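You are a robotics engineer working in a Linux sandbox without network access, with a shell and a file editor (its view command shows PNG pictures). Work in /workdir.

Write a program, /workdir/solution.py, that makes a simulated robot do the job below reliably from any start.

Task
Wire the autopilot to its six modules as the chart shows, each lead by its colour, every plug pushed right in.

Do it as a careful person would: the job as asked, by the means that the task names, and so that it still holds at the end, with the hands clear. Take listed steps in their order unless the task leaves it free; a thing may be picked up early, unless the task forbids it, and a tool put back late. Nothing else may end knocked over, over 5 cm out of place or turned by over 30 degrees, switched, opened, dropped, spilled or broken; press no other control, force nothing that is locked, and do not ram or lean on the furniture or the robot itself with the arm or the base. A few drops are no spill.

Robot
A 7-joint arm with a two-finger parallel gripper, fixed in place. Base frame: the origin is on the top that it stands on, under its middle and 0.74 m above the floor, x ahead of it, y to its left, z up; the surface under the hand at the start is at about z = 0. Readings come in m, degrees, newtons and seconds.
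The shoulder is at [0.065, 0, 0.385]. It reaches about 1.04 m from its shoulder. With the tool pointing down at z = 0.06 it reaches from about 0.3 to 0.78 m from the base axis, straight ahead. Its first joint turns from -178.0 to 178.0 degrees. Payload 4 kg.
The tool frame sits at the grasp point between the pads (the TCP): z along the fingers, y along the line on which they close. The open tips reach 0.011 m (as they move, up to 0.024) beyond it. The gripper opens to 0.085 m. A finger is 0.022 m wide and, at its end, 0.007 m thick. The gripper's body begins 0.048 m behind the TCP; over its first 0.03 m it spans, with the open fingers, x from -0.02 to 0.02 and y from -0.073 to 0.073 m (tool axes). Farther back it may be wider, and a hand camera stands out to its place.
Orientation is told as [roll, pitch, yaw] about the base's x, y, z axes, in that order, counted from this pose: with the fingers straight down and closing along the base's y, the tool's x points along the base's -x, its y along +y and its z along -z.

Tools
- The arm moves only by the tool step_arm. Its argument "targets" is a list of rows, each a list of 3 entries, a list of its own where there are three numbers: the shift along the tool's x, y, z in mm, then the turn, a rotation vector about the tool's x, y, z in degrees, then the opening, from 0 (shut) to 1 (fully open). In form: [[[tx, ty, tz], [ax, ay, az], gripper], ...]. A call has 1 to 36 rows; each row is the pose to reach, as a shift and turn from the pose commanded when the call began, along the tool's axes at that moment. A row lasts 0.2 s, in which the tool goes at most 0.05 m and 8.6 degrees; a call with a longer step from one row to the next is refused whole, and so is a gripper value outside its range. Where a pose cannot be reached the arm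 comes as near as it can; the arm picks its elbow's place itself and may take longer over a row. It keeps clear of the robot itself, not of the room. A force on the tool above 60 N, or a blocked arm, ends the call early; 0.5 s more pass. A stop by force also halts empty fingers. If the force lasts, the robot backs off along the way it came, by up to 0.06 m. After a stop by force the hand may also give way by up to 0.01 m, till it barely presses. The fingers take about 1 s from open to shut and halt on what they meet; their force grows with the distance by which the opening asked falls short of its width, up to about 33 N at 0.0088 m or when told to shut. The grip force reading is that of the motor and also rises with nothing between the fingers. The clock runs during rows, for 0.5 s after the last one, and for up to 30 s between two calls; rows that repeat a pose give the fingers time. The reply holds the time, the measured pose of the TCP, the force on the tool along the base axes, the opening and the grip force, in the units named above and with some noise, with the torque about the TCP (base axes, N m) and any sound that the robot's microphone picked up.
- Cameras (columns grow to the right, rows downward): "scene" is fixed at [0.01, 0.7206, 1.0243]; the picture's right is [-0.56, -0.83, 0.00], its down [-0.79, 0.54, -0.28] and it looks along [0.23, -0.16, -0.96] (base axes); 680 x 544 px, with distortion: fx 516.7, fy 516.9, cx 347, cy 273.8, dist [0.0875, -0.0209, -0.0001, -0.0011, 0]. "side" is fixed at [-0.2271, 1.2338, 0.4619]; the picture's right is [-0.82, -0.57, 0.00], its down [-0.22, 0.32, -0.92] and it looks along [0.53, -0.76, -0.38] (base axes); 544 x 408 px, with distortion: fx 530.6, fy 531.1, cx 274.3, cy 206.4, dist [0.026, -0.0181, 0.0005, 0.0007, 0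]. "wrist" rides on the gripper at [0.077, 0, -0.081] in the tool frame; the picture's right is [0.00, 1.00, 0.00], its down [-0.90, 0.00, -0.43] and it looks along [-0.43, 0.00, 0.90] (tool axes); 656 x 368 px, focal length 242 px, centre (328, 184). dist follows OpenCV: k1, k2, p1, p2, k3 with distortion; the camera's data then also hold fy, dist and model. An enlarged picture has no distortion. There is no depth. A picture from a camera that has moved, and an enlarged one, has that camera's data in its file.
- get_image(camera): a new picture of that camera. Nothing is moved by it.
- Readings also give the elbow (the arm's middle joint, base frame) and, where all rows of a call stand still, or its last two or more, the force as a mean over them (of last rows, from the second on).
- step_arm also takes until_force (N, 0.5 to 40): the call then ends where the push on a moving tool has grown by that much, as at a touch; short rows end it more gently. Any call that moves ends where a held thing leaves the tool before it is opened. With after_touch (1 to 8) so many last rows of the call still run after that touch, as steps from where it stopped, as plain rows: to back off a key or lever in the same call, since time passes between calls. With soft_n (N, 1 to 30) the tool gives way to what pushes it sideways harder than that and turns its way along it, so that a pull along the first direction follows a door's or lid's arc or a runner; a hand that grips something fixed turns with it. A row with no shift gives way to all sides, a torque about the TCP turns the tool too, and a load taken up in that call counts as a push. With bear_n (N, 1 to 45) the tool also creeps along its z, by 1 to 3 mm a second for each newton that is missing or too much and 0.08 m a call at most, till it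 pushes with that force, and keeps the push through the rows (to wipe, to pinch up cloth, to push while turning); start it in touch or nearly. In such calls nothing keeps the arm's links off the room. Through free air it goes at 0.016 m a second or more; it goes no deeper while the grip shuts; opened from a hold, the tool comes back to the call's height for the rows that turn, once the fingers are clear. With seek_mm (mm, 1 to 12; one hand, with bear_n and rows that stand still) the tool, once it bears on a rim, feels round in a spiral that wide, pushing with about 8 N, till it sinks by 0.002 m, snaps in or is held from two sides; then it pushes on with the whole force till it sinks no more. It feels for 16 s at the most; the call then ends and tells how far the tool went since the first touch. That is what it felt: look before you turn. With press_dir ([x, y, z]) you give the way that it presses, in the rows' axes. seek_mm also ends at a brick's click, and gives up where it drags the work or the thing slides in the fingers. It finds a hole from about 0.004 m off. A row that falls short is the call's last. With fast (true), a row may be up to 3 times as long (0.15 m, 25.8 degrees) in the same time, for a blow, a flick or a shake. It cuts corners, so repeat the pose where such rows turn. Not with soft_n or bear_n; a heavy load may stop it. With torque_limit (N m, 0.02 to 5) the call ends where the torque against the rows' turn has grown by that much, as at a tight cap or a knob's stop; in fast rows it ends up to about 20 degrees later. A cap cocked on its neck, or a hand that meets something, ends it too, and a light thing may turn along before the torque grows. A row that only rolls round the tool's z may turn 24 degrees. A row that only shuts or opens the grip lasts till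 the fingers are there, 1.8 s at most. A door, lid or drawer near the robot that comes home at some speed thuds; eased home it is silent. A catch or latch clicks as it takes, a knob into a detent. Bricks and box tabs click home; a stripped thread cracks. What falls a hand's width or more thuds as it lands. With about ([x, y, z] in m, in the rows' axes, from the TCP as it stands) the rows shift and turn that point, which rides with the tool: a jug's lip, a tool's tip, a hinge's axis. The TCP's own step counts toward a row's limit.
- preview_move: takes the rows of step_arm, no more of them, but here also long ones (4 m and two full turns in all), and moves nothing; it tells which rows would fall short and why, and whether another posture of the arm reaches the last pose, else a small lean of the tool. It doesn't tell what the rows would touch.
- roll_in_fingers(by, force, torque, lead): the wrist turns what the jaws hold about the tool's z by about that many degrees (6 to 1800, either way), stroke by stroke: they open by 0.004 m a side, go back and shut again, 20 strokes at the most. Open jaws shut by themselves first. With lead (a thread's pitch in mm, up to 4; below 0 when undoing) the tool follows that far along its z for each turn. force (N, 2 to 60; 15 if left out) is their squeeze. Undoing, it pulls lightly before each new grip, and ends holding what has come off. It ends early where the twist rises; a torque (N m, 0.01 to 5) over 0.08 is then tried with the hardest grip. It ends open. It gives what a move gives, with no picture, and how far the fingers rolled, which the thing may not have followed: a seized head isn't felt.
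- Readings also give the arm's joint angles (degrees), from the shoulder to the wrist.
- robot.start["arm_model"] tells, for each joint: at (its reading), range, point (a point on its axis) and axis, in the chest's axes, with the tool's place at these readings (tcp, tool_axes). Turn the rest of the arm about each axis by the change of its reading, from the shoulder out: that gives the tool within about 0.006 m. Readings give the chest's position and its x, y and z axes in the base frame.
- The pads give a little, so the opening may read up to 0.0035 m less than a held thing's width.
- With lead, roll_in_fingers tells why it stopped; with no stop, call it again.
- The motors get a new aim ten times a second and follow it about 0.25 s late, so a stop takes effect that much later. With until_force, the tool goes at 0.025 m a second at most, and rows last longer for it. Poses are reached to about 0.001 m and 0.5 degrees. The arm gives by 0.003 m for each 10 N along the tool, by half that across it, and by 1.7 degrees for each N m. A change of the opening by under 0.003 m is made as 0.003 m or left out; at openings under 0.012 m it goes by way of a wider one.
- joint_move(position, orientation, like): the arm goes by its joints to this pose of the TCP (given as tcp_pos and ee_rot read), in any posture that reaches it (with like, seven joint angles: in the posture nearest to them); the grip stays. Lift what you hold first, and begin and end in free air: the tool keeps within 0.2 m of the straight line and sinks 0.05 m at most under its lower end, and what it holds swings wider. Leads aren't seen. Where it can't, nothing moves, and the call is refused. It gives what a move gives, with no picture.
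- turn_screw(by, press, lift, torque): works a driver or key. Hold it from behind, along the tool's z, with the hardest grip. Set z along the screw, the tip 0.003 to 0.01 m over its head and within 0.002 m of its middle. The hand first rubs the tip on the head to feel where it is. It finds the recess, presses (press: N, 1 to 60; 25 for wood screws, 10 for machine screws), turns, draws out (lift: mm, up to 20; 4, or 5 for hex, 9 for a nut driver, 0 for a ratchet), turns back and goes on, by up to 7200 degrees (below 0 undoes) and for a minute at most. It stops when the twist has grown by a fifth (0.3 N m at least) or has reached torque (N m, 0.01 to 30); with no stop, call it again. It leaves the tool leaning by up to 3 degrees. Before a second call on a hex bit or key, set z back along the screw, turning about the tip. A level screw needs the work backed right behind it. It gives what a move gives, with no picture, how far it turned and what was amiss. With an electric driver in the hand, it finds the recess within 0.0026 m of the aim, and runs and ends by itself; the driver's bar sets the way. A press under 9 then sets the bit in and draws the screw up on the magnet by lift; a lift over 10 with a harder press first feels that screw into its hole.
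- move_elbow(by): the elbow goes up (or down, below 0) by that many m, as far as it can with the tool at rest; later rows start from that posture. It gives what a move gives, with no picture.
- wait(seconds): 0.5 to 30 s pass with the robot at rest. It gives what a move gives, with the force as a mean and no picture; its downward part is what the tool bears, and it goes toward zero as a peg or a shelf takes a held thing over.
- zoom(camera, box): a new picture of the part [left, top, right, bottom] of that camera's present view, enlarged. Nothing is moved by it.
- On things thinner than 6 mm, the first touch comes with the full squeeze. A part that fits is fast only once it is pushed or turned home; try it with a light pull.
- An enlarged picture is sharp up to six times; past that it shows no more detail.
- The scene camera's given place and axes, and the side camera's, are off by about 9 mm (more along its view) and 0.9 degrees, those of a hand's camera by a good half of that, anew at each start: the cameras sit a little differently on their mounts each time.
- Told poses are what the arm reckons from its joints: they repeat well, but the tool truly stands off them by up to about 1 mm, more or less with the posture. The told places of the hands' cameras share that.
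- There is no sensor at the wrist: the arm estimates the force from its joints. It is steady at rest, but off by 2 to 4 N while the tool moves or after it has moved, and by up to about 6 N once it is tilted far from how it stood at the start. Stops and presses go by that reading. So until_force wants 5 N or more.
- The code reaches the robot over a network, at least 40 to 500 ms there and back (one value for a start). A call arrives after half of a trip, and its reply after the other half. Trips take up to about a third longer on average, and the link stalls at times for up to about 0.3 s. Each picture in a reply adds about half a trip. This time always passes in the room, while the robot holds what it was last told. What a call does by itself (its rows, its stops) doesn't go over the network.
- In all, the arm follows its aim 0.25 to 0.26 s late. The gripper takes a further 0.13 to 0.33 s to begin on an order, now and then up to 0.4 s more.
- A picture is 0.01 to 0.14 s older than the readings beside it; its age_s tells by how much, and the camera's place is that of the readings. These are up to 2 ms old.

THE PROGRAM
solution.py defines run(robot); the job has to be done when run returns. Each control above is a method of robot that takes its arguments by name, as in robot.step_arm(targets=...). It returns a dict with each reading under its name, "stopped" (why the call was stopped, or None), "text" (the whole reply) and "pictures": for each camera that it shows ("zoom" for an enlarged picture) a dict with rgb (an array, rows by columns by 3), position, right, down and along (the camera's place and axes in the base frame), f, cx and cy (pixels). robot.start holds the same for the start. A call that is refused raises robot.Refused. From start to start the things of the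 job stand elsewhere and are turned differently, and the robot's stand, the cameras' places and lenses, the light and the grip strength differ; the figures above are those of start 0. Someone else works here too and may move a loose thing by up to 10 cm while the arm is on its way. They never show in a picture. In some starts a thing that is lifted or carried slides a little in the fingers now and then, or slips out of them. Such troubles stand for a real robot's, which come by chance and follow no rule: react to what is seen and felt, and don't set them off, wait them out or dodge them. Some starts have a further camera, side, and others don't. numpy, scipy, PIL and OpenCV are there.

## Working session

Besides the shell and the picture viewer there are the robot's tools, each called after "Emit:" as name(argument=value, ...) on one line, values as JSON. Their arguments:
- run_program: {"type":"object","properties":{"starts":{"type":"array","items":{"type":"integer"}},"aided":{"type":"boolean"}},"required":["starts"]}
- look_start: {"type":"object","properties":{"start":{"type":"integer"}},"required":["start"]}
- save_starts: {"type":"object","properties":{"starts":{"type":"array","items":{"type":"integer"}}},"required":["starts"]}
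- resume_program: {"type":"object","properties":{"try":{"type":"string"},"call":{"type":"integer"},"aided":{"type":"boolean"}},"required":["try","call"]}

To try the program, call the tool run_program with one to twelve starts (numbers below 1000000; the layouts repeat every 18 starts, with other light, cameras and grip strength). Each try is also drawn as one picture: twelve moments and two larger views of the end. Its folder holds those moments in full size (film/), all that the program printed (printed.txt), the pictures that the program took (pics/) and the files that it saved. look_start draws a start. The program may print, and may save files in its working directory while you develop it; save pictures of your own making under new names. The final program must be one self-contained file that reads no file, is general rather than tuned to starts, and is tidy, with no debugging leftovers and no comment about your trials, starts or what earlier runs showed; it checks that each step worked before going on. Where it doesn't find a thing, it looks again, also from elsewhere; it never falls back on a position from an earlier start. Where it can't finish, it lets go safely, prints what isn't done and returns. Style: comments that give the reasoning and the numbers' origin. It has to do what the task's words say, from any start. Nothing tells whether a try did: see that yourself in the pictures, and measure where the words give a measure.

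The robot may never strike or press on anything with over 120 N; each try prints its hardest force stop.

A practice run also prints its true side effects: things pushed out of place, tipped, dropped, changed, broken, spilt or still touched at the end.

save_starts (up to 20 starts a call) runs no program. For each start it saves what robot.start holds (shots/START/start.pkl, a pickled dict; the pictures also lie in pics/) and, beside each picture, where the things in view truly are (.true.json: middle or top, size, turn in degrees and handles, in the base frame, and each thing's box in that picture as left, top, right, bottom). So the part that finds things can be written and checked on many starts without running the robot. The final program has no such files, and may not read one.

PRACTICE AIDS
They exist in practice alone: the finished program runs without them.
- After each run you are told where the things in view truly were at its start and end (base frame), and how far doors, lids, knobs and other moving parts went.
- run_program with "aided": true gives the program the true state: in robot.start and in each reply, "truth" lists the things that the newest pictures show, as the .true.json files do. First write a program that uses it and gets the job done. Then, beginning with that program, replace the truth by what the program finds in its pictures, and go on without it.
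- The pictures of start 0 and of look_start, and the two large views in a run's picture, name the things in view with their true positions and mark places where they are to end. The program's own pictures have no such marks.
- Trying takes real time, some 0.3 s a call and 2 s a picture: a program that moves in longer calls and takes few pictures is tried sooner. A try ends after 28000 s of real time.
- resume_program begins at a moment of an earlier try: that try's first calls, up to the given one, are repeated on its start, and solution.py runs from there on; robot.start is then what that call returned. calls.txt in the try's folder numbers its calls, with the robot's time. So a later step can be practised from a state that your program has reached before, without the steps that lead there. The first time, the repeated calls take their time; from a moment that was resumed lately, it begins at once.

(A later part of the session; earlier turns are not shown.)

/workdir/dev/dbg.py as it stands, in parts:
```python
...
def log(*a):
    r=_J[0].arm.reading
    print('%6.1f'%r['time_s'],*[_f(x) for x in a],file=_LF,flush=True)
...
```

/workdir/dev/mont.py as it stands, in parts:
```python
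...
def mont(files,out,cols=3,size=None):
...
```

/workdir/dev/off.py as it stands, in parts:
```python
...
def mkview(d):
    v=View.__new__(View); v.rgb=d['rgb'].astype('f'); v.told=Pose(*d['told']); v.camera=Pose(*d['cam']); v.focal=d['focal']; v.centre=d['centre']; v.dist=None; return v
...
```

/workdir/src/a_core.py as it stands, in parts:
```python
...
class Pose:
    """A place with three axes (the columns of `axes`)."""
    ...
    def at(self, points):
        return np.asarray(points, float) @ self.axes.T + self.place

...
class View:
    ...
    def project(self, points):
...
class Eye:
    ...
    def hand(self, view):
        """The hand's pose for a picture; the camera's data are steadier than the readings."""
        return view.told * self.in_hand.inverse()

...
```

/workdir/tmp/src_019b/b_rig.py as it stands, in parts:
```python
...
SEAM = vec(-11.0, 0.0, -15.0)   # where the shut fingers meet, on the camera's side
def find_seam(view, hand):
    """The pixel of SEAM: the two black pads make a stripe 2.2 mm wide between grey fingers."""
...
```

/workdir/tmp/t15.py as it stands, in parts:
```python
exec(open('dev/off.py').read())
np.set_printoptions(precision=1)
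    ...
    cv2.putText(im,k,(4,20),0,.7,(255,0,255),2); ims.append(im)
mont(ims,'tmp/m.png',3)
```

Emit:
run_program(starts=[100,101,102,103,104,105])

```text
start 100: the program ran to its end; ended at 679 s after 325 calls; force stops 0; side effects: none; picture: runs/028_start100/film.png
truly, at the start (base frame, m): red signal lead middle [0.282, 0.771, 0.011]; red plug middle [0.402, 0.773, 0.014], turned 91.0 degrees; red plug middle [0.163, 0.769, 0.014], turned 91.0 degrees; yellow signal lead middle [0.292, 0.237, 0.011]; yellow plug middle [0.411, 0.239, 0.014], turned 91.0 degrees; yellow plug middle [0.172, 0.234, 0.014], turned 91.0 degrees; blue signal lead middle [0.284, 0.666, 0.011]; blue plug middle [0.404, 0.669, 0.014], turned 91.0 degrees; blue plug middle [0.165, 0.664, 0.014], turned 91.0 degrees; green signal lead middle [0.294, 0.131, 0.011]; green plug middle [0.413, 0.134, 0.014], turned 91.0 degrees; green plug middle [0.174, 0.129, 0.014], turned 91.0 degrees; white signal lead middle [0.293, 0.184, 0.011]; white plug middle [0.412, 0.187, 0.014], turned 91.0 degrees; white plug middle [0.173, 0.182, 0.014], turned 91.0 degrees; purple signal lead middle [0.283, 0.718, 0.011]
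truly, at the end (base frame, m): red signal lead middle [0.288, 0.502, 0.028]; red plug middle [0.277, 0.563, 0.031], turned -179.0 degrees; red plug middle [0.368, 0.525, 0.031], turned -89.0 degrees; yellow signal lead middle [0.309, 0.436, 0.025]; yellow plug middle [0.369, 0.496, 0.031], turned 92.0 degrees; yellow plug middle [0.336, 0.341, 0.031], turned -179.0 degrees; blue signal lead middle [0.267, 0.432, 0.023]; blue plug middle [0.226, 0.339, 0.031], turned 1.0 degrees; blue plug middle [0.369, 0.467, 0.031], turned -88.0 degrees; green signal lead middle [0.269, 0.467, 0.025]; green plug middle [0.37, 0.439, 0.031], turned 91.0 degrees; green plug middle [0.222, 0.562, 0.031], turned 1.0 degrees; white signal lead middle [0.312, 0.463, 0.026]; white plug middle [0.37, 0.41, 0.031], turned 90.0 degrees; white plug middle [0.332, 0.564, 0.031], turned 1.0 degrees; purple signal lead middle [0.29, 0.403, 0.027]
All twelve plugs are home.

start 101: the program ran to its end; ended at 904 s after 417 calls; force stops 0; side effects: none; picture: runs/028_start101/film.png
truly, at the start (base frame, m): red signal lead middle [0.281, 0.679, 0.011]; red plug middle [0.4, 0.683, 0.014], turned 92.0 degrees; red plug middle [0.162, 0.676, 0.014], turned 92.0 degrees; yellow signal lead middle [0.297, 0.144, 0.011]; yellow plug middle [0.416, 0.148, 0.014], turned 92.0 degrees; yellow plug middle [0.177, 0.141, 0.014], turned 92.0 degrees; blue signal lead middle [0.284, 0.573, 0.011]; blue plug middle [0.404, 0.578, 0.014], turned 92.0 degrees; blue plug middle [0.165, 0.571, 0.014], turned 92.0 degrees; green signal lead middle [0.3, 0.039, 0.011]; green plug middle [0.419, 0.043, 0.014], turned 92.0 degrees; green plug middle [0.18, 0.036, 0.014], turned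 92.0 degrees; white signal lead middle [0.298, 0.092, 0.011]; white plug middle [0.418, 0.096, 0.014], turned 92.0 degrees; white plug middle [0.179, 0.089, 0.014], turned 92.0 degrees; purple signal lead middle [0.283, 0.626, 0.011]
truly, at the end (base frame, m): red signal lead middle [0.299, 0.409, 0.027]; red plug middle [0.372, 0.436, 0.031], turned 91.0 degrees; red plug middle [0.281, 0.473, 0.031], turned 1.0 degrees; yellow signal lead middle [0.313, 0.347, 0.024]; yellow plug middle [0.373, 0.407, 0.031], turned 94.0 degrees; yellow plug middle [0.341, 0.252, 0.031], turned -179.0 degrees; blue signal lead middle [0.269, 0.34, 0.024]; blue plug middle [0.372, 0.378, 0.031], turned 95.0 degrees; blue plug middle [0.231, 0.249, 0.031], turned -178.0 degrees; green signal lead middle [0.274, 0.377, 0.025]; green plug middle [0.375, 0.349, 0.031], turned 92.0 degrees; green plug middle [0.226, 0.472, 0.031], turned 1.0 degrees; white signal lead middle [0.316, 0.375, 0.027]; white plug middle [0.375, 0.321, 0.031], turned 87.0 degrees; white plug middle [0.336, 0.475, 0.031], turned 1.0 degrees; purple signal lead middle [0.294, 0.315, 0.027]
TELEM: there is no room for the fingers beside the plug
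MODEM: the plug does not click into MODEM
All twelve plugs are home.

start 102: the program ran to its end; ended at 1236 s after 496 calls; force stops 0; side effects: none; picture: runs/028_start102/film.png
truly, at the start (base frame, m): red signal lead middle [0.295, 0.765, 0.011]; red plug middle [0.415, 0.767, 0.014], turned 90.0 degrees; red plug middle [0.176, 0.765, 0.014], turned 90.0 degrees; yellow signal lead middle [0.3, 0.231, 0.011]; yellow plug middle [0.419, 0.232, 0.014], turned 90.0 degrees; yellow plug middle [0.18, 0.23, 0.014], turned 90.0 degrees; blue signal lead middle [0.296, 0.66, 0.011]; blue plug middle [0.416, 0.662, 0.014], turned 90.0 degrees; blue plug middle [0.177, 0.66, 0.014], turned 90.0 degrees; green signal lead middle [0.301, 0.125, 0.011]; green plug middle [0.42, 0.127, 0.014], turned 90.0 degrees; green plug middle [0.181, 0.125, 0.014], turned 90.0 degrees; white signal lead middle [0.3, 0.178, 0.011]; white plug middle [0.42, 0.18, 0.014], turned 90.0 degrees; white plug middle [0.181, 0.178, 0.014], turned 90.0 degrees; purple signal lead middle [0.296, 0.713, 0.011]
truly, at the end (base frame, m): red signal lead middle [0.297, 0.498, 0.028]; red plug middle [0.287, 0.559, 0.031], turned 178.0 degrees; red plug middle [0.378, 0.521, 0.031], turned -89.0 degrees; yellow signal lead middle [0.318, 0.432, 0.025]; yellow plug middle [0.379, 0.492, 0.031], turned 92.0 degrees; yellow plug middle [0.344, 0.337, 0.031], turned -178.0 degrees; blue signal lead middle [0.276, 0.429, 0.023]; blue plug middle [0.234, 0.336, 0.031], turned 1.0 degrees; blue plug middle [0.379, 0.463, 0.031], turned -90.0 degrees; green signal lead middle [0.279, 0.463, 0.025]; green plug middle [0.379, 0.434, 0.031], turned 92.0 degrees; green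 plug middle [0.233, 0.559, 0.031], turned 0.0 degrees; white signal lead middle [0.322, 0.459, 0.026]; white plug middle [0.379, 0.405, 0.031], turned 90.0 degrees; white plug middle [0.343, 0.56, 0.031], turned 1.0 degrees; purple signal lead middle [0.299, 0.4, 0.027]
Not plugged in: RECEIVER, ESC, CAMERA

start 103: the program ran to its end; ended at 633 s after 322 calls; force stops 0; side effects: none; picture: runs/028_start103/film.png
truly, at the start (base frame, m): red signal lead middle [0.278, 0.722, 0.011]; red plug middle [0.398, 0.722, 0.014], turned 90.0 degrees; red plug middle [0.159, 0.723, 0.014], turned 90.0 degrees; yellow signal lead middle [0.278, 0.188, 0.011]; yellow plug middle [0.397, 0.187, 0.014], turned 90.0 degrees; yellow plug middle [0.158, 0.188, 0.014], turned 90.0 degrees; blue signal lead middle [0.278, 0.617, 0.011]; blue plug middle [0.398, 0.617, 0.014], turned 90.0 degrees; blue plug middle [0.159, 0.618, 0.014], turned 90.0 degrees; green signal lead middle [0.278, 0.082, 0.011]; green plug middle [0.397, 0.082, 0.014], turned 90.0 degrees; green plug middle [0.158, 0.083, 0.014], turned 90.0 degrees; white signal lead middle [0.278, 0.135, 0.011]; white plug middle [0.397, 0.135, 0.014], turned 90.0 degrees; white plug middle [0.158, 0.136, 0.014], turned 90.0 degrees; purple signal lead middle [0.278, 0.67, 0.011]
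truly, at the end (base frame, m): red signal lead middle [0.278, 0.453, 0.028]; red plug middle [0.269, 0.514, 0.031], turned 180.0 degrees; red plug middle [0.359, 0.475, 0.031], turned -89.0 degrees; yellow signal lead middle [0.298, 0.387, 0.025]; yellow plug middle [0.359, 0.446, 0.031], turned 91.0 degrees; yellow plug middle [0.324, 0.291, 0.031], turned -180.0 degrees; blue signal lead middle [0.256, 0.383, 0.023]; blue plug middle [0.359, 0.417, 0.031], turned 90.0 degrees; blue plug middle [0.214, 0.291, 0.031], turned -180.0 degrees; green signal lead middle [0.259, 0.418, 0.025]; green plug middle [0.359, 0.388, 0.031], turned 90.0 degrees; green plug middle [0.214, 0.514, 0.031], turned 0.0 degrees; white signal lead middle [0.302, 0.414, 0.026]; white plug middle [0.359, 0.359, 0.031], turned 88.0 degrees; white plug middle [0.324, 0.514, 0.031], turned 0.0 degrees; purple signal lead middle [0.278, 0.355, 0.026]
All twelve plugs are home.

start 104: the program ran to its end; ended at 749 s after 340 calls; force stops 0; side effects: none; picture: runs/028_start104/film.png
truly, at the start (base frame, m): red signal lead middle [0.749, 0.327, 0.011]; red plug middle [0.834, 0.243, 0.014], turned 45.0 degrees; red plug middle [0.665, 0.412, 0.014], turned 45.0 degrees; yellow signal lead middle [0.371, -0.051, 0.011]; yellow plug middle [0.456, -0.136, 0.014], turned 45.0 degrees; yellow plug middle [0.287, 0.033, 0.014], turned 45.0 degrees; blue signal lead middle [0.675, 0.253, 0.011]; blue plug middle [0.76, 0.169, 0.014], turned 45.0 degrees; blue plug middle [0.59, 0.338, 0.014], turned 45.0 degrees; green signal lead middle [0.297, -0.126, 0.011]; green plug middle [0.382, -0.21, 0.014], turned 45.0 degrees; green plug middle [0.213, -0.041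, 0.014], turned 45.0 degrees; white signal lead middle [0.334, -0.088, 0.011]; white plug middle [0.419, -0.173, 0.014], turned 45.0 degrees; white plug middle [0.25, -0.004, 0.014], turned 45.0 degrees; purple signal lead middle [0.712, 0.29, 0.011]
truly, at the end (base frame, m): red signal lead middle [0.559, 0.135, 0.028]; red plug middle [0.595, 0.185, 0.031], turned 135.0 degrees; red plug middle [0.632, 0.094, 0.031], turned -134.0 degrees; yellow signal lead middle [0.527, 0.075, 0.025]; yellow plug middle [0.612, 0.073, 0.031], turned 46.0 degrees; yellow plug middle [0.478, -0.012, 0.031], turned 136.0 degrees; blue signal lead middle [0.494, 0.102, 0.023]; blue plug middle [0.399, 0.066, 0.031], turned -44.0 degrees; blue plug middle [0.591, 0.053, 0.031], turned -134.0 degrees; green signal lead middle [0.521, 0.124, 0.025]; green plug middle [0.571, 0.032, 0.031], turned 46.0 degrees; green plug middle [0.556, 0.224, 0.031], turned -45.0 degrees; white signal lead middle [0.548, 0.09, 0.026]; white plug middle [0.551, 0.011, 0.031], turned 45.0 degrees; white plug middle [0.634, 0.147, 0.031], turned -45.0 degrees; purple signal lead middle [0.49, 0.065, 0.028]
All twelve plugs are home.

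start 105: the program ran to its end; ended at 681 s after 340 calls; force stops 0; side effects: none; picture: runs/028_start105/film.png
truly, at the start (base frame, m): red signal lead middle [0.72, 0.414, 0.011]; red plug middle [0.808, 0.333, 0.014], turned 47.0 degrees; red plug middle [0.632, 0.495, 0.014], turned 47.0 degrees; yellow signal lead middle [0.357, 0.021, 0.011]; yellow plug middle [0.445, -0.06, 0.014], turned 47.0 degrees; yellow plug middle [0.269, 0.103, 0.014], turned 47.0 degrees; blue signal lead middle [0.648, 0.337, 0.011]; blue plug middle [0.737, 0.256, 0.014], turned 47.0 degrees; blue plug middle [0.561, 0.418, 0.014], turned 47.0 degrees; green signal lead middle [0.285, -0.056, 0.011]; green plug middle [0.373, -0.137, 0.014], turned 47.0 degrees; green plug middle [0.198, 0.025, 0.014], turned 47.0 degrees; white signal lead middle [0.321, -0.017, 0.011]; white plug middle [0.409, -0.098, 0.014], turned 47.0 degrees; white plug middle [0.234, 0.064, 0.014], turned 47.0 degrees; purple signal lead middle [0.684, 0.375, 0.011]
truly, at the end (base frame, m): red signal lead middle [0.538, 0.215, 0.028]; red plug middle [0.572, 0.267, 0.031], turned 136.0 degrees; red plug middle [0.612, 0.177, 0.031], turned -132.0 degrees; yellow signal lead middle [0.508, 0.154, 0.025]; yellow plug middle [0.593, 0.156, 0.031], turned 47.0 degrees; yellow plug middle [0.461, 0.066, 0.031], turned 137.0 degrees; blue signal lead middle [0.474, 0.18, 0.023]; blue plug middle [0.381, 0.141, 0.031], turned -43.0 degrees; blue plug middle [0.572, 0.134, 0.031], turned -131.0 degrees; green signal lead middle [0.5, 0.203, 0.025]; green plug middle [0.553, 0.113, 0.031], turned 48.0 degrees; green plug middle [0.532, 0.304, 0.031], turned -43.0 degrees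; white signal lead middle [0.529, 0.17, 0.026]; white plug middle [0.534, 0.092, 0.031], turned 47.0 degrees; white plug middle [0.613, 0.23, 0.031], turned -43.0 degrees; purple signal lead middle [0.471, 0.144, 0.027]
TELEM: the plug lies awkwardly, so it is laid afresh first
All twelve plugs are home.
```

```bash
cd /workdir; python3 - <<'EOF'
import re,glob,numpy as np
np.set_printoptions(precision=1,suppress=True,linewidth=200)
for f in sorted(glob.glob('runs/028_*/log.txt')):
    L=open(f).read().split('\n'); print(f)
    ins=[re.search(r'inspect (.*?) (\[.*\]|None)',l) for l in L if ' inspect ' in l]
    for k in range(0,len(ins),12):
        print('  x:',' '.join('%s' % (m[2].strip('[]').split()[0]) for m in ins[k:k+12]))
    print('  pushes',sum(' push ' in l for l in L),'false',[l[:60] for l in L if ' push ' in l and 'False' in l][:8] if '102' not in f else '')
EOF
grep -E "push|inspect|TROUBLE|shifts" runs/028_start102/log.txt | awk '$1>440 && $1<830' | cut -c1-150
```

```text
runs/028_start100/log.txt
  x: 0.7 0.9 3. 0.5 0.4 1.5 0.8 1.2 1.4 0.8 0.5 0.4
  pushes 12 false []
runs/028_start101/log.txt
  x: 0.4 4.6 5.4 5.6 4.8 3.3 5.9 7.2 5.9 0.3 0.5 1.3
  pushes 32 false [' 255.2 push RC IN seek -4.50 False [ 3.2  4.4  0.2 -3.1 -1.6', ' 495.4 push TELEM seek -4.50 False [ 1.9  3.2 -1.7 -1.1 -1.5', ' 499.3 push TELEM rock -2.50 False [ 5.   4.1 -1.5 -0.  -2.3', ' 503.2 push TELEM rock -5.50 False [ 5.   4.  -1.5  0.1 -5.4', ' 507.1 push TELEM rock -8.50 False [ 5.5  4.1 -1.4  0.  -8.5', ' 554.2 push MODEM seek -4.50 False [ 3.1  5.7 -2.2 -1.9 -2.1', ' 558.1 push MODEM rock -2.50 False [ 3.4  5.6 -2.2 -0.2 -2.6', ' 562.0 push MODEM rock -5.50 False [ 3.3  5.3 -1.6  0.1 -5.3']
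runs/028_start102/log.txt
  x: -1.7 -0.2 1.8 1.1 1. 0.4 0.8 1.4 1. 0.3 0.8 0.5
  x: -1.4 0.3 0.7 0.1 0.2 -0.4 0.5 1.1 0.9 0.2 0.3 0.5
  x: 4.2 2.1 2.9 0.4 0.8 -0. 0.3 0.6 0.7 -1.7 -1.4 -1.8
  pushes 27 false 
runs/028_start103/log.txt
  x: 0.3 0.8 0.7 0.1 0.4 0.3 0.5 1.7 0.8 0.7 0.9 1.2
  pushes 12 false []
runs/028_start104/log.txt
  x: 0.2 0.5 0.3 -0.3 0.2 -0.4 0.3 1.2 0.9 0.3 0.6 0.6
  pushes 13 false [' 627.3 push ESC seek -4.50 False [ 3.   0.1  2.6 -0.8 -3.9  ']
runs/028_start105/log.txt
  x: 0. 0. 1.2 0.4 1. -0.1 0.4 1.5 0.6 0.3 0.4 0.5
  pushes 12 false []
 441.6    shifts TELEM {TELEM:[0.3 0.5]}
 454.7 push TELEM seek -4.50 True [ 6.5 -0.2  0.2  0.8  0.3 -0.2] [-9.4 -1.   0.8] 14.40
 481.9    shifts MODEM {MODEM:[-0.3  0. ]}
 494.7 push MODEM seek -4.50 True [ 6.6 -0.3  0.4  0.5  0.3 -1.7] [-8.6  1.6  1. ] 14.10
 543.7    shifts MOTOR {MOTOR:[0.2 0.5]}
 558.1 push MOTOR seek -4.50 True [ 7.3  0.4  0.1 -0.3  0.5  0.7] [-9.5  2.   0.4] 14.10
 588.0    shifts ESC {ESC:[0.2 0.1]}
 599.0 push ESC seek -4.50 True [6.7 0.7 0.4 0.2 0.9 0.6] [-7.3 -0.9 -0.9] 14.10
 611.0 inspect RANGE [-1.7  0.1  3.2 89.  -4.9  4.7] False
 627.7 inspect MODEM [-0.2  0.8  0.1  0.   0.3 -2.3] True
 632.7 inspect GPS [  1.8   0.1   3.7 -86.5  -9.3 -11.1] True
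 656.8 inspect TELEM [ 1.1 -0.3  0.1 -0.8 -1.5  0.9] True
 662.4 inspect RC IN [ 1.  -0.5  0.2 -0.3 -2.9  1.4] True
 672.1 inspect CAM [ 0.4 -0.2  0.3  0.7 -1.3 -0.3] True
 685.1 inspect I2C [ 0.8 -0.1  0.3 -0.6 -1.9  0.2] True
 703.5 inspect GPS port [ 1.4  0.5  0.5 -0.9 -2.5 -0.3] True
 708.9 inspect MOTOR [ 1.   0.1  0.7 -2.4 -2.7  0.1] True
 716.4 inspect RECEIVER [ 0.3  0.2  0.3 -1.2  3.7 -0.6] True
 722.8 inspect ESC [ 0.8  0.1 -0.3  0.3  2.8  0.2] True
 729.0 inspect CAMERA [ 0.5  0.1 -0.1  0.1  1.5  0.5] True
```

```bash
cd /workdir && grep -E "push|TROUBLE|shifts|held|rig |grip|seam|coarse" runs/028_start101/log.txt | awk '$1<700' | cut -c1-170
```

```text
   4.6 coarse [292. 358.  30.   0.   0.  -1.] 0.68
  27.9 seam [-4.1 -0. ] [-0.4 -0.5 -0.1  0.1  0.   0. ] [ 2.7 -0.2  0.3  0.6 -0.2 -0.6]
  27.9 rig [291.5 355.9  30.9   0.    0.    1.4] [-1.2  0.2  5.2  0.7 -0.1 -0.3] 30.90
  50.9 grip 14.00 lean 0.34 [  4.7   0.5 -19.7   0.1   0.3   0.2] [ 0.7 -0.1  2.5]
  62.8 held w 14.00 [  4.7   0.  -19.7   0.1   0.3   0. ] -> [  2.7   0.  -19.7   1.6   0.3  -0. ] 0.32
  62.8    shifts CAM {RC IN:[ 0.4 -0.2], CAM:[ 0.4 -0.2]}
  74.6 push CAM seek -4.50 True [ 5.7  4.2  0.7 -0.3 -2.4  0.1] [-6.6 -1.2  1.2] 14.00
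  94.9 grip 14.00 lean 7.16 [  5.6   0.1 -20.2   0.1   0.1  -0.2] [ 2.6 -0.4  0.3]
  98.8 held w 14.00 [  5.6   0.  -20.2   0.1   0.1   0. ] -> [  3.6   0.  -20.2   0.1  -2.9  -0. ] 0.34
  98.8    shifts CAMERA {CAMERA:[-0.7 -5.5]}
 108.3 push CAMERA seek -4.50 True [6.3 4.2 0.3 0.7 0.3 0.2] [-8.1  1.1  0.7] 14.00
 131.0 grip 14.00 lean 0.51 [  4.9  -0.1 -20.3   0.    0.   -0.2] [ 2.1 -0.3  1.1]
 143.9 held w 14.00 [  4.9  -0.  -20.3   0.    0.    0. ] -> [  3.9   0.  -20.3   0.   -3.   -0. ] 0.33
 143.9    shifts I2C {I2C:[ 5.8 -1. ], GPS port:[ 5.8 -0.9]}
 154.1 push I2C seek -4.50 True [ 6.7  4.2  0.8  0.6 -0.2  0.3] [-6.1  0.2  1.6] 14.00
 175.6 grip 14.00 lean 7.22 [  4.5   0.3 -20.4   0.1   0.    0. ] [1.1 0.7 0.1]
 179.5 held w 14.00 [  4.5   0.  -20.4   0.1   0.    0. ] -> [  3.7   0.  -20.4   0.1  -3.   -0. ] 0.36
 179.5    shifts RANGE {}
 181.4    shifts RANGE {RANGE:[ 5.3 -1.3]}
 193.9 push RANGE seek -4.50 True [ 6.1  3.8  1.  -0.2 -0.5 -0.1] [-7.6 -2.4  1.5] 14.00
 221.6 grip 14.00 lean 0.13 [  4.5  -0.  -20.4  -0.2  -0.    0.1] [ 0.3 -0.3  0.4]
 233.1 held w 14.00 [  4.5  -0.  -20.4  -0.2  -0.    0. ] -> [  5.    0.  -20.4   1.3   3.   -0. ] 0.21
 233.1    shifts RC IN {TELEM:[-1. -5.], RC IN:[-1.  -5.1]}
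 255.2 push RC IN seek -4.50 False [ 3.2  4.4  0.2 -3.1 -1.6  0.8] [-7.  -0.   1.9] 14.00
 259.1 push RC IN rock -2.50 True [ 7.9  4.6  0.6 -0.1 -1.9  0.4] [-7.4 -0.5  2.2] 14.00
 279.2 grip 14.00 lean 6.95 [  5.    0.1 -19.5  -0.2   0.1   0.1] [1.8 1.  0.2]
 283.6 held w 14.00 [  5.    0.  -19.5  -0.2   0.1   0. ] -> [  2.8   0.  -19.5   2.8  -2.9   0. ] 0.35
 283.6    shifts RECEIVER {RECEIVER:[-1.7 -5.1]}
 295.9 push RECEIVER seek -4.50 True [ 6.4  4.3  0.6  0.8 -0.4 -0. ] [-8.9  0.4 -0.9] 14.00
 328.1 grip 14.00 lean 0.73 [  4.7  -0.2 -20.3  -0.1   0.1  -0.1] [ 3.5 -1.3  0.1]
 340.5 held w 14.00 [  4.7  -0.  -20.3  -0.1   0.1   0. ] -> [  5.2   0.  -20.3   1.4   0.1  -0. ] 0.21
 340.5    shifts GPS port {GPS port:[ 6.3 -2. ], MOTOR:[ 6.2 -1.8]}
 352.6 push GPS port seek -4.50 True [ 7.5  4.4 -1.2  0.  -1.6  0.3] [-6.1 -0.4  0.6] 14.00
 376.9 grip 14.00 lean 7.46 [  5.1   0.4 -20.3   0.3  -0.1   0. ] [1.6 0.8 0.4]
 381.5 held w 14.00 [  5.1   0.  -20.3   0.3  -0.1   0. ] -> [  3.1   0.  -20.3   1.8   2.9   0. ] 0.29
 381.5    shifts GPS {GPS:[ 6.7 -2.2]}
 393.7 push GPS seek -4.50 True [ 6.8  4.5  0.4  0.2 -0.5 -0.3] [-8.1 -2.4  0.9] 14.00
 423.0 TROUBLE TELEM there is no room for the fingers beside the plug
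 433.7 coarse [287.8 357.2  30.    0.    0.    0.4] 0.67
 465.5 grip 14.30 lean 5.24 [  4.2  -0.3 -21.3  -4.6   2.3  -0. ] [2.3 0.1 2. ]
 478.4 held w 14.00 [  4.2  -0.  -21.3  -4.6   2.3   0. ] -> [  5.2  -0.  -21.3  -3.1   5.3  -0.2] 0.29
 478.4    shifts TELEM {TELEM:[-0.4 -0.1]}
 495.4 push TELEM seek -4.50 False [ 1.9  3.2 -1.7 -1.1 -1.5  0.7] [-5.9  1.6  0.4] 14.00
 499.3 push TELEM rock -2.50 False [ 5.   4.1 -1.5 -0.  -2.3 -0.1] [-4.9  1.5  1.7] 14.00
 503.2 push TELEM rock -5.50 False [ 5.   4.  -1.5  0.1 -5.4  0.2] [-4.5  1.2  0.9] 14.00
 507.1 push TELEM rock -8.50 False [ 5.5  4.1 -1.4  0.  -8.5  0.2] [-2.4  2.  -3. ] 14.00
 511.3 push TELEM rock 1.50 True [ 9.   3.9 -2.1 -0.3  1.8 -0.3] [-6.4  0.7  1. ] 14.00
 531.2 grip 14.00 lean 7.04 [  5.3   0.2 -20.7  -0.1  -0.1  -0.3] [ 2.1 -0.   0.6]
 538.0 held w 14.00 [  5.3   0.  -20.7  -0.1  -0.1   0. ] -> [  3.5   0.  -20.7   1.4  -3.1   0. ] 0.43
 538.0    shifts MODEM {MODEM:[ 5.2 -2.5]}
 554.2 push MODEM seek -4.50 False [ 3.1  5.7 -2.2 -1.9 -2.1 -0. ] [-3.6 -1.7  0.1] 14.00
 558.1 push MODEM rock -2.50 False [ 3.4  5.6 -2.2 -0.2 -2.6  0.2] [-3.  -1.9 -1.1] 14.00
 562.0 push MODEM rock -5.50 False [ 3.3  5.3 -1.6  0.1 -5.3 -0.1] [-3.8 -2.5  0.8] 14.00
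 565.9 push MODEM rock -8.50 False [ 3.5  5.2 -1.9 -0.3 -8.7  0.3] [-4.7 -3.4 -0.7] 14.00
 570.1 push MODEM rock 1.50 False [ 3.7  5.3 -1.6  0.2  1.6 -0.2] [-4.8 -1.   0.2] 14.00
 581.1 push MODEM seek -7.00 False [ 9.   3.9  0.4  0.7 -0.3  0.4] [-7.5 -1.4  0.9] 14.00
 585.1 push MODEM rock -2.50 False [ 9.3  3.7  0.7  0.2 -2.  -0. ] [-3.7 -1.1  2.9] 14.00
 589.2 push MODEM rock -5.50 False [ 9.1  4.1  1.2 -0.2 -5.9  0.3] [-2.1 -1.8  1.3] 14.00
 593.1 push MODEM rock -8.50 False [ 9.   3.9  1.4  0.1 -8.1 -0. ] [-3.2 -2.9  2.8] 14.00
 597.2 push MODEM rock 1.50 False [ 9.2  3.9  0.3  0.   1.1 -0.5] [-5.  -2.3  0.1] 14.00
 612.0 push MODEM seek -2.00 False [9.3 3.9 0.2 0.8 2.6 0.3] [-7.5 -1.8  0.3] 14.00
 615.8 push MODEM rock -2.50 False [10.2  3.8  0.8  0.2 -2.1  0.1] [-3.  -1.2  2.7] 14.00
 619.7 push MODEM rock -5.50 False [10.1  3.7  0.9  0.  -5.9  0.2] [-2.2 -2.2 -0.2] 14.00
 623.6 push MODEM rock -8.50 False [10.2  3.6  1.6 -0.3 -8.4  0.1] [-1.6 -2.5  1.5] 14.00
 627.7 push MODEM rock 1.50 False [10.4  3.7  0.1  0.   1.5 -0.3] [-3.2 -4.1 -0.3] 14.00
 631.3 TROUBLE MODEM the plug does not click into MODEM
 651.6 coarse [290.6 359.9  30.    0.    0.   -1.1] 0.62
 669.3 grip 14.00 lean 6.69 [  5.1  -0.4 -20.1  -0.   -0.    0.2] [2.3 1.3 1.4]
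 675.0 held w 14.00 [  5.1  -0.  -20.1  -0.   -0.    0. ] -> [  3.4   0.  -20.1  -1.5  -0.   -0. ] 0.40
 675.0    shifts MODEM {}
 677.1    shifts MODEM {MODEM:[ 2.8 -0.3]}
 686.3 push MODEM seek -4.50 True [ 6.5  3.9  0.5  1.2  0.6 -0.3] [-7.9 -1.9  1.6] 14.00
```

```bash
cd /workdir && cat > tmp/t16.py <<'EOF'
exec(open('dev/off.py').read())
ims=[]
for f in sorted(glob.glob('runs/028_*/d*_seam.pkl')):
    d=L(f); v=mkview(d['view']); hand=Pose(*d['hand']); im=np.ascontiguousarray((255*(v.rgb[:,:,::-1]/255)**0.6).astype('u1'))
    cv2.circle(im,tuple(int(x) for x in find_seam(v,hand)),5,(255,0,255),-1); cv2.circle(im,tuple(int(x) for x in v.project(hand.at(SEAM))),3,(0,255,0),-1)
    cv2.putText(im,f[9:17],(4,20),0,.7,(255,0,255),2); ims.append(cv2.resize(im,(492,276),interpolation=cv2.INTER_AREA))
mont(ims,'tmp/m.png',3)
EOF
python3 tmp/t16.py; grep -h seam runs/0{19,28}*/log.txt | cut -c1-30 | tr '\n' ' '; awk '($1>570 && $1<615)' runs/028_start101/moves.txt | sed 's/q \[[^]]*\]//; s/; the commanded pose[^[]*//' | cut -c1-200
```

```text
  22.2 seam [-0.2 -0. ] [ 0.4    26.1 seam [0. 0.] [ 0.   0.3   24.9 seam [ 0.1 -0. ] [-0.2    20.6 seam [-0.7 -0. ] [ 0.5    28.2 seam [0.2 0. ] [-0.2 -0   23.5 seam [-0.3 -0. ] [-0.     24.5 seam [-0.2 -0. ] [ 0.4    30.2 seam [0.1 0. ] [-0.1  0   27.9 seam [-4.1 -0. ] [-0.4    26.0 seam [ 0.1 -0. ] [-0.6    25.5 seam [-0.8 -0. ] [ 0.5    48.5 seam [ 0.4 -0. ] [-0.6    28.5 seam [-0.5  0. ] [ 0.    570.1  1.0s  1 rows miss [-0.2  7.5  0.4] at [278.7 463.   50.6] h 90.7 t 1.6 F [ 1.1 -4.8  0.2] w 14.0   
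 572.8  2.7s 10 rows miss [0.  4.  0.9] at [279.  448.7  50.9] h 90.9 t 1.0 F [ 1.9  2.  -0.2] w 14.0   
 574.0  1.2s  2 rows miss [-1.1 -0.1  0.1] at [283.1 453.3  49. ] h 91.0 t 6.6 F [0.9 0.1 0.3] w 14.0   
 581.1  7.1s  3 rows miss [-3.2 14.3  2.9] at [280.4 467.6  51.9] h 91.3 t 0.8 F [ 1.5 -7.5  0.9] w 14.0   stopped in row 3: it sank and bears again, or is held from two sides[-0.0036, 0.0072, 0.0033]
 584.1  3.0s 11 rows miss [0.2 0.5 0.5] at [280.2 467.3  51.6] h 90.9 t 1.1 F [ -0.6 -16.3   7.9] w 14.0   
 585.1  1.0s  1 rows miss [0.1 9.1 0.5] at [280.3 467.3  51.6] h 90.9 t 2.0 F [ 1.2 -3.7  2.9] w 14.0   
 588.2  3.1s 11 rows miss [-0.2  0.1  0.4] at [280.  466.2  50.7] h 91.1 t 5.0 F [  0.3 -16.5   8.6] w 14.0   
 589.2  1.0s  1 rows miss [-0.5  8.5  0.3] at [279.9 465.8  50.6] h 91.2 t 5.9 F [ 1.8 -2.1  1.3] w 14.0   
 592.2  3.0s 11 rows miss [0.2 0.3 0.4] at [280.1 465.3  50. ] h 90.8 t 7.3 F [  1.5 -16.2   9.7] w 14.0   
 593.1  0.9s  1 rows miss [0.1 8.6 0.3] at [280.1 465.   49.9] h 90.9 t 8.1 F [ 3.  -3.2  2.8] w 14.0   
 596.3  3.2s 12 rows miss [-0.   0.2 -1.1] at [280.  468.5  52.4] h 90.5 t 1.8 F [ -0.2 -14.7   3.9] w 14.0   
 597.2  0.9s  1 rows miss [-0.2  7.6 -1.2] at [279.9 468.3  52.3] h 90.4 t 1.1 F [ 2.4 -5.   0.1] w 14.0   
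 600.6  3.4s 13 rows miss [-0.3  2.9 -0. ] at [280.2 447.6  51.9] h 91.2 t 0.4 F [ 3.   0.6 -1. ] w 14.0   
 602.0  1.4s  3 rows miss [ 0.2 -0.3  0.6] at [284.4 454.7  51.5] h 90.9 t 1.7 F [ 0.9  0.1 -0.7] w 14.0   
 612.0 10.0s  3 rows miss [-3.9 14.1  1.5] at [280.4 469.   52.7] h 91.2 t 2.7 F [ 1.9 -7.4  0.3] w 14.0   stopped in row 3: it sank and bears again, or is held from two sides[-0.0038, 0.0061, 0.0016]
 614.9  2.9s 11 rows miss [0.4 1.5 0.8] at [280.4 468.6  51.7] h 91.0 t 1.2 F [ -0.5 -16.5   7.9] w 14.0   
```

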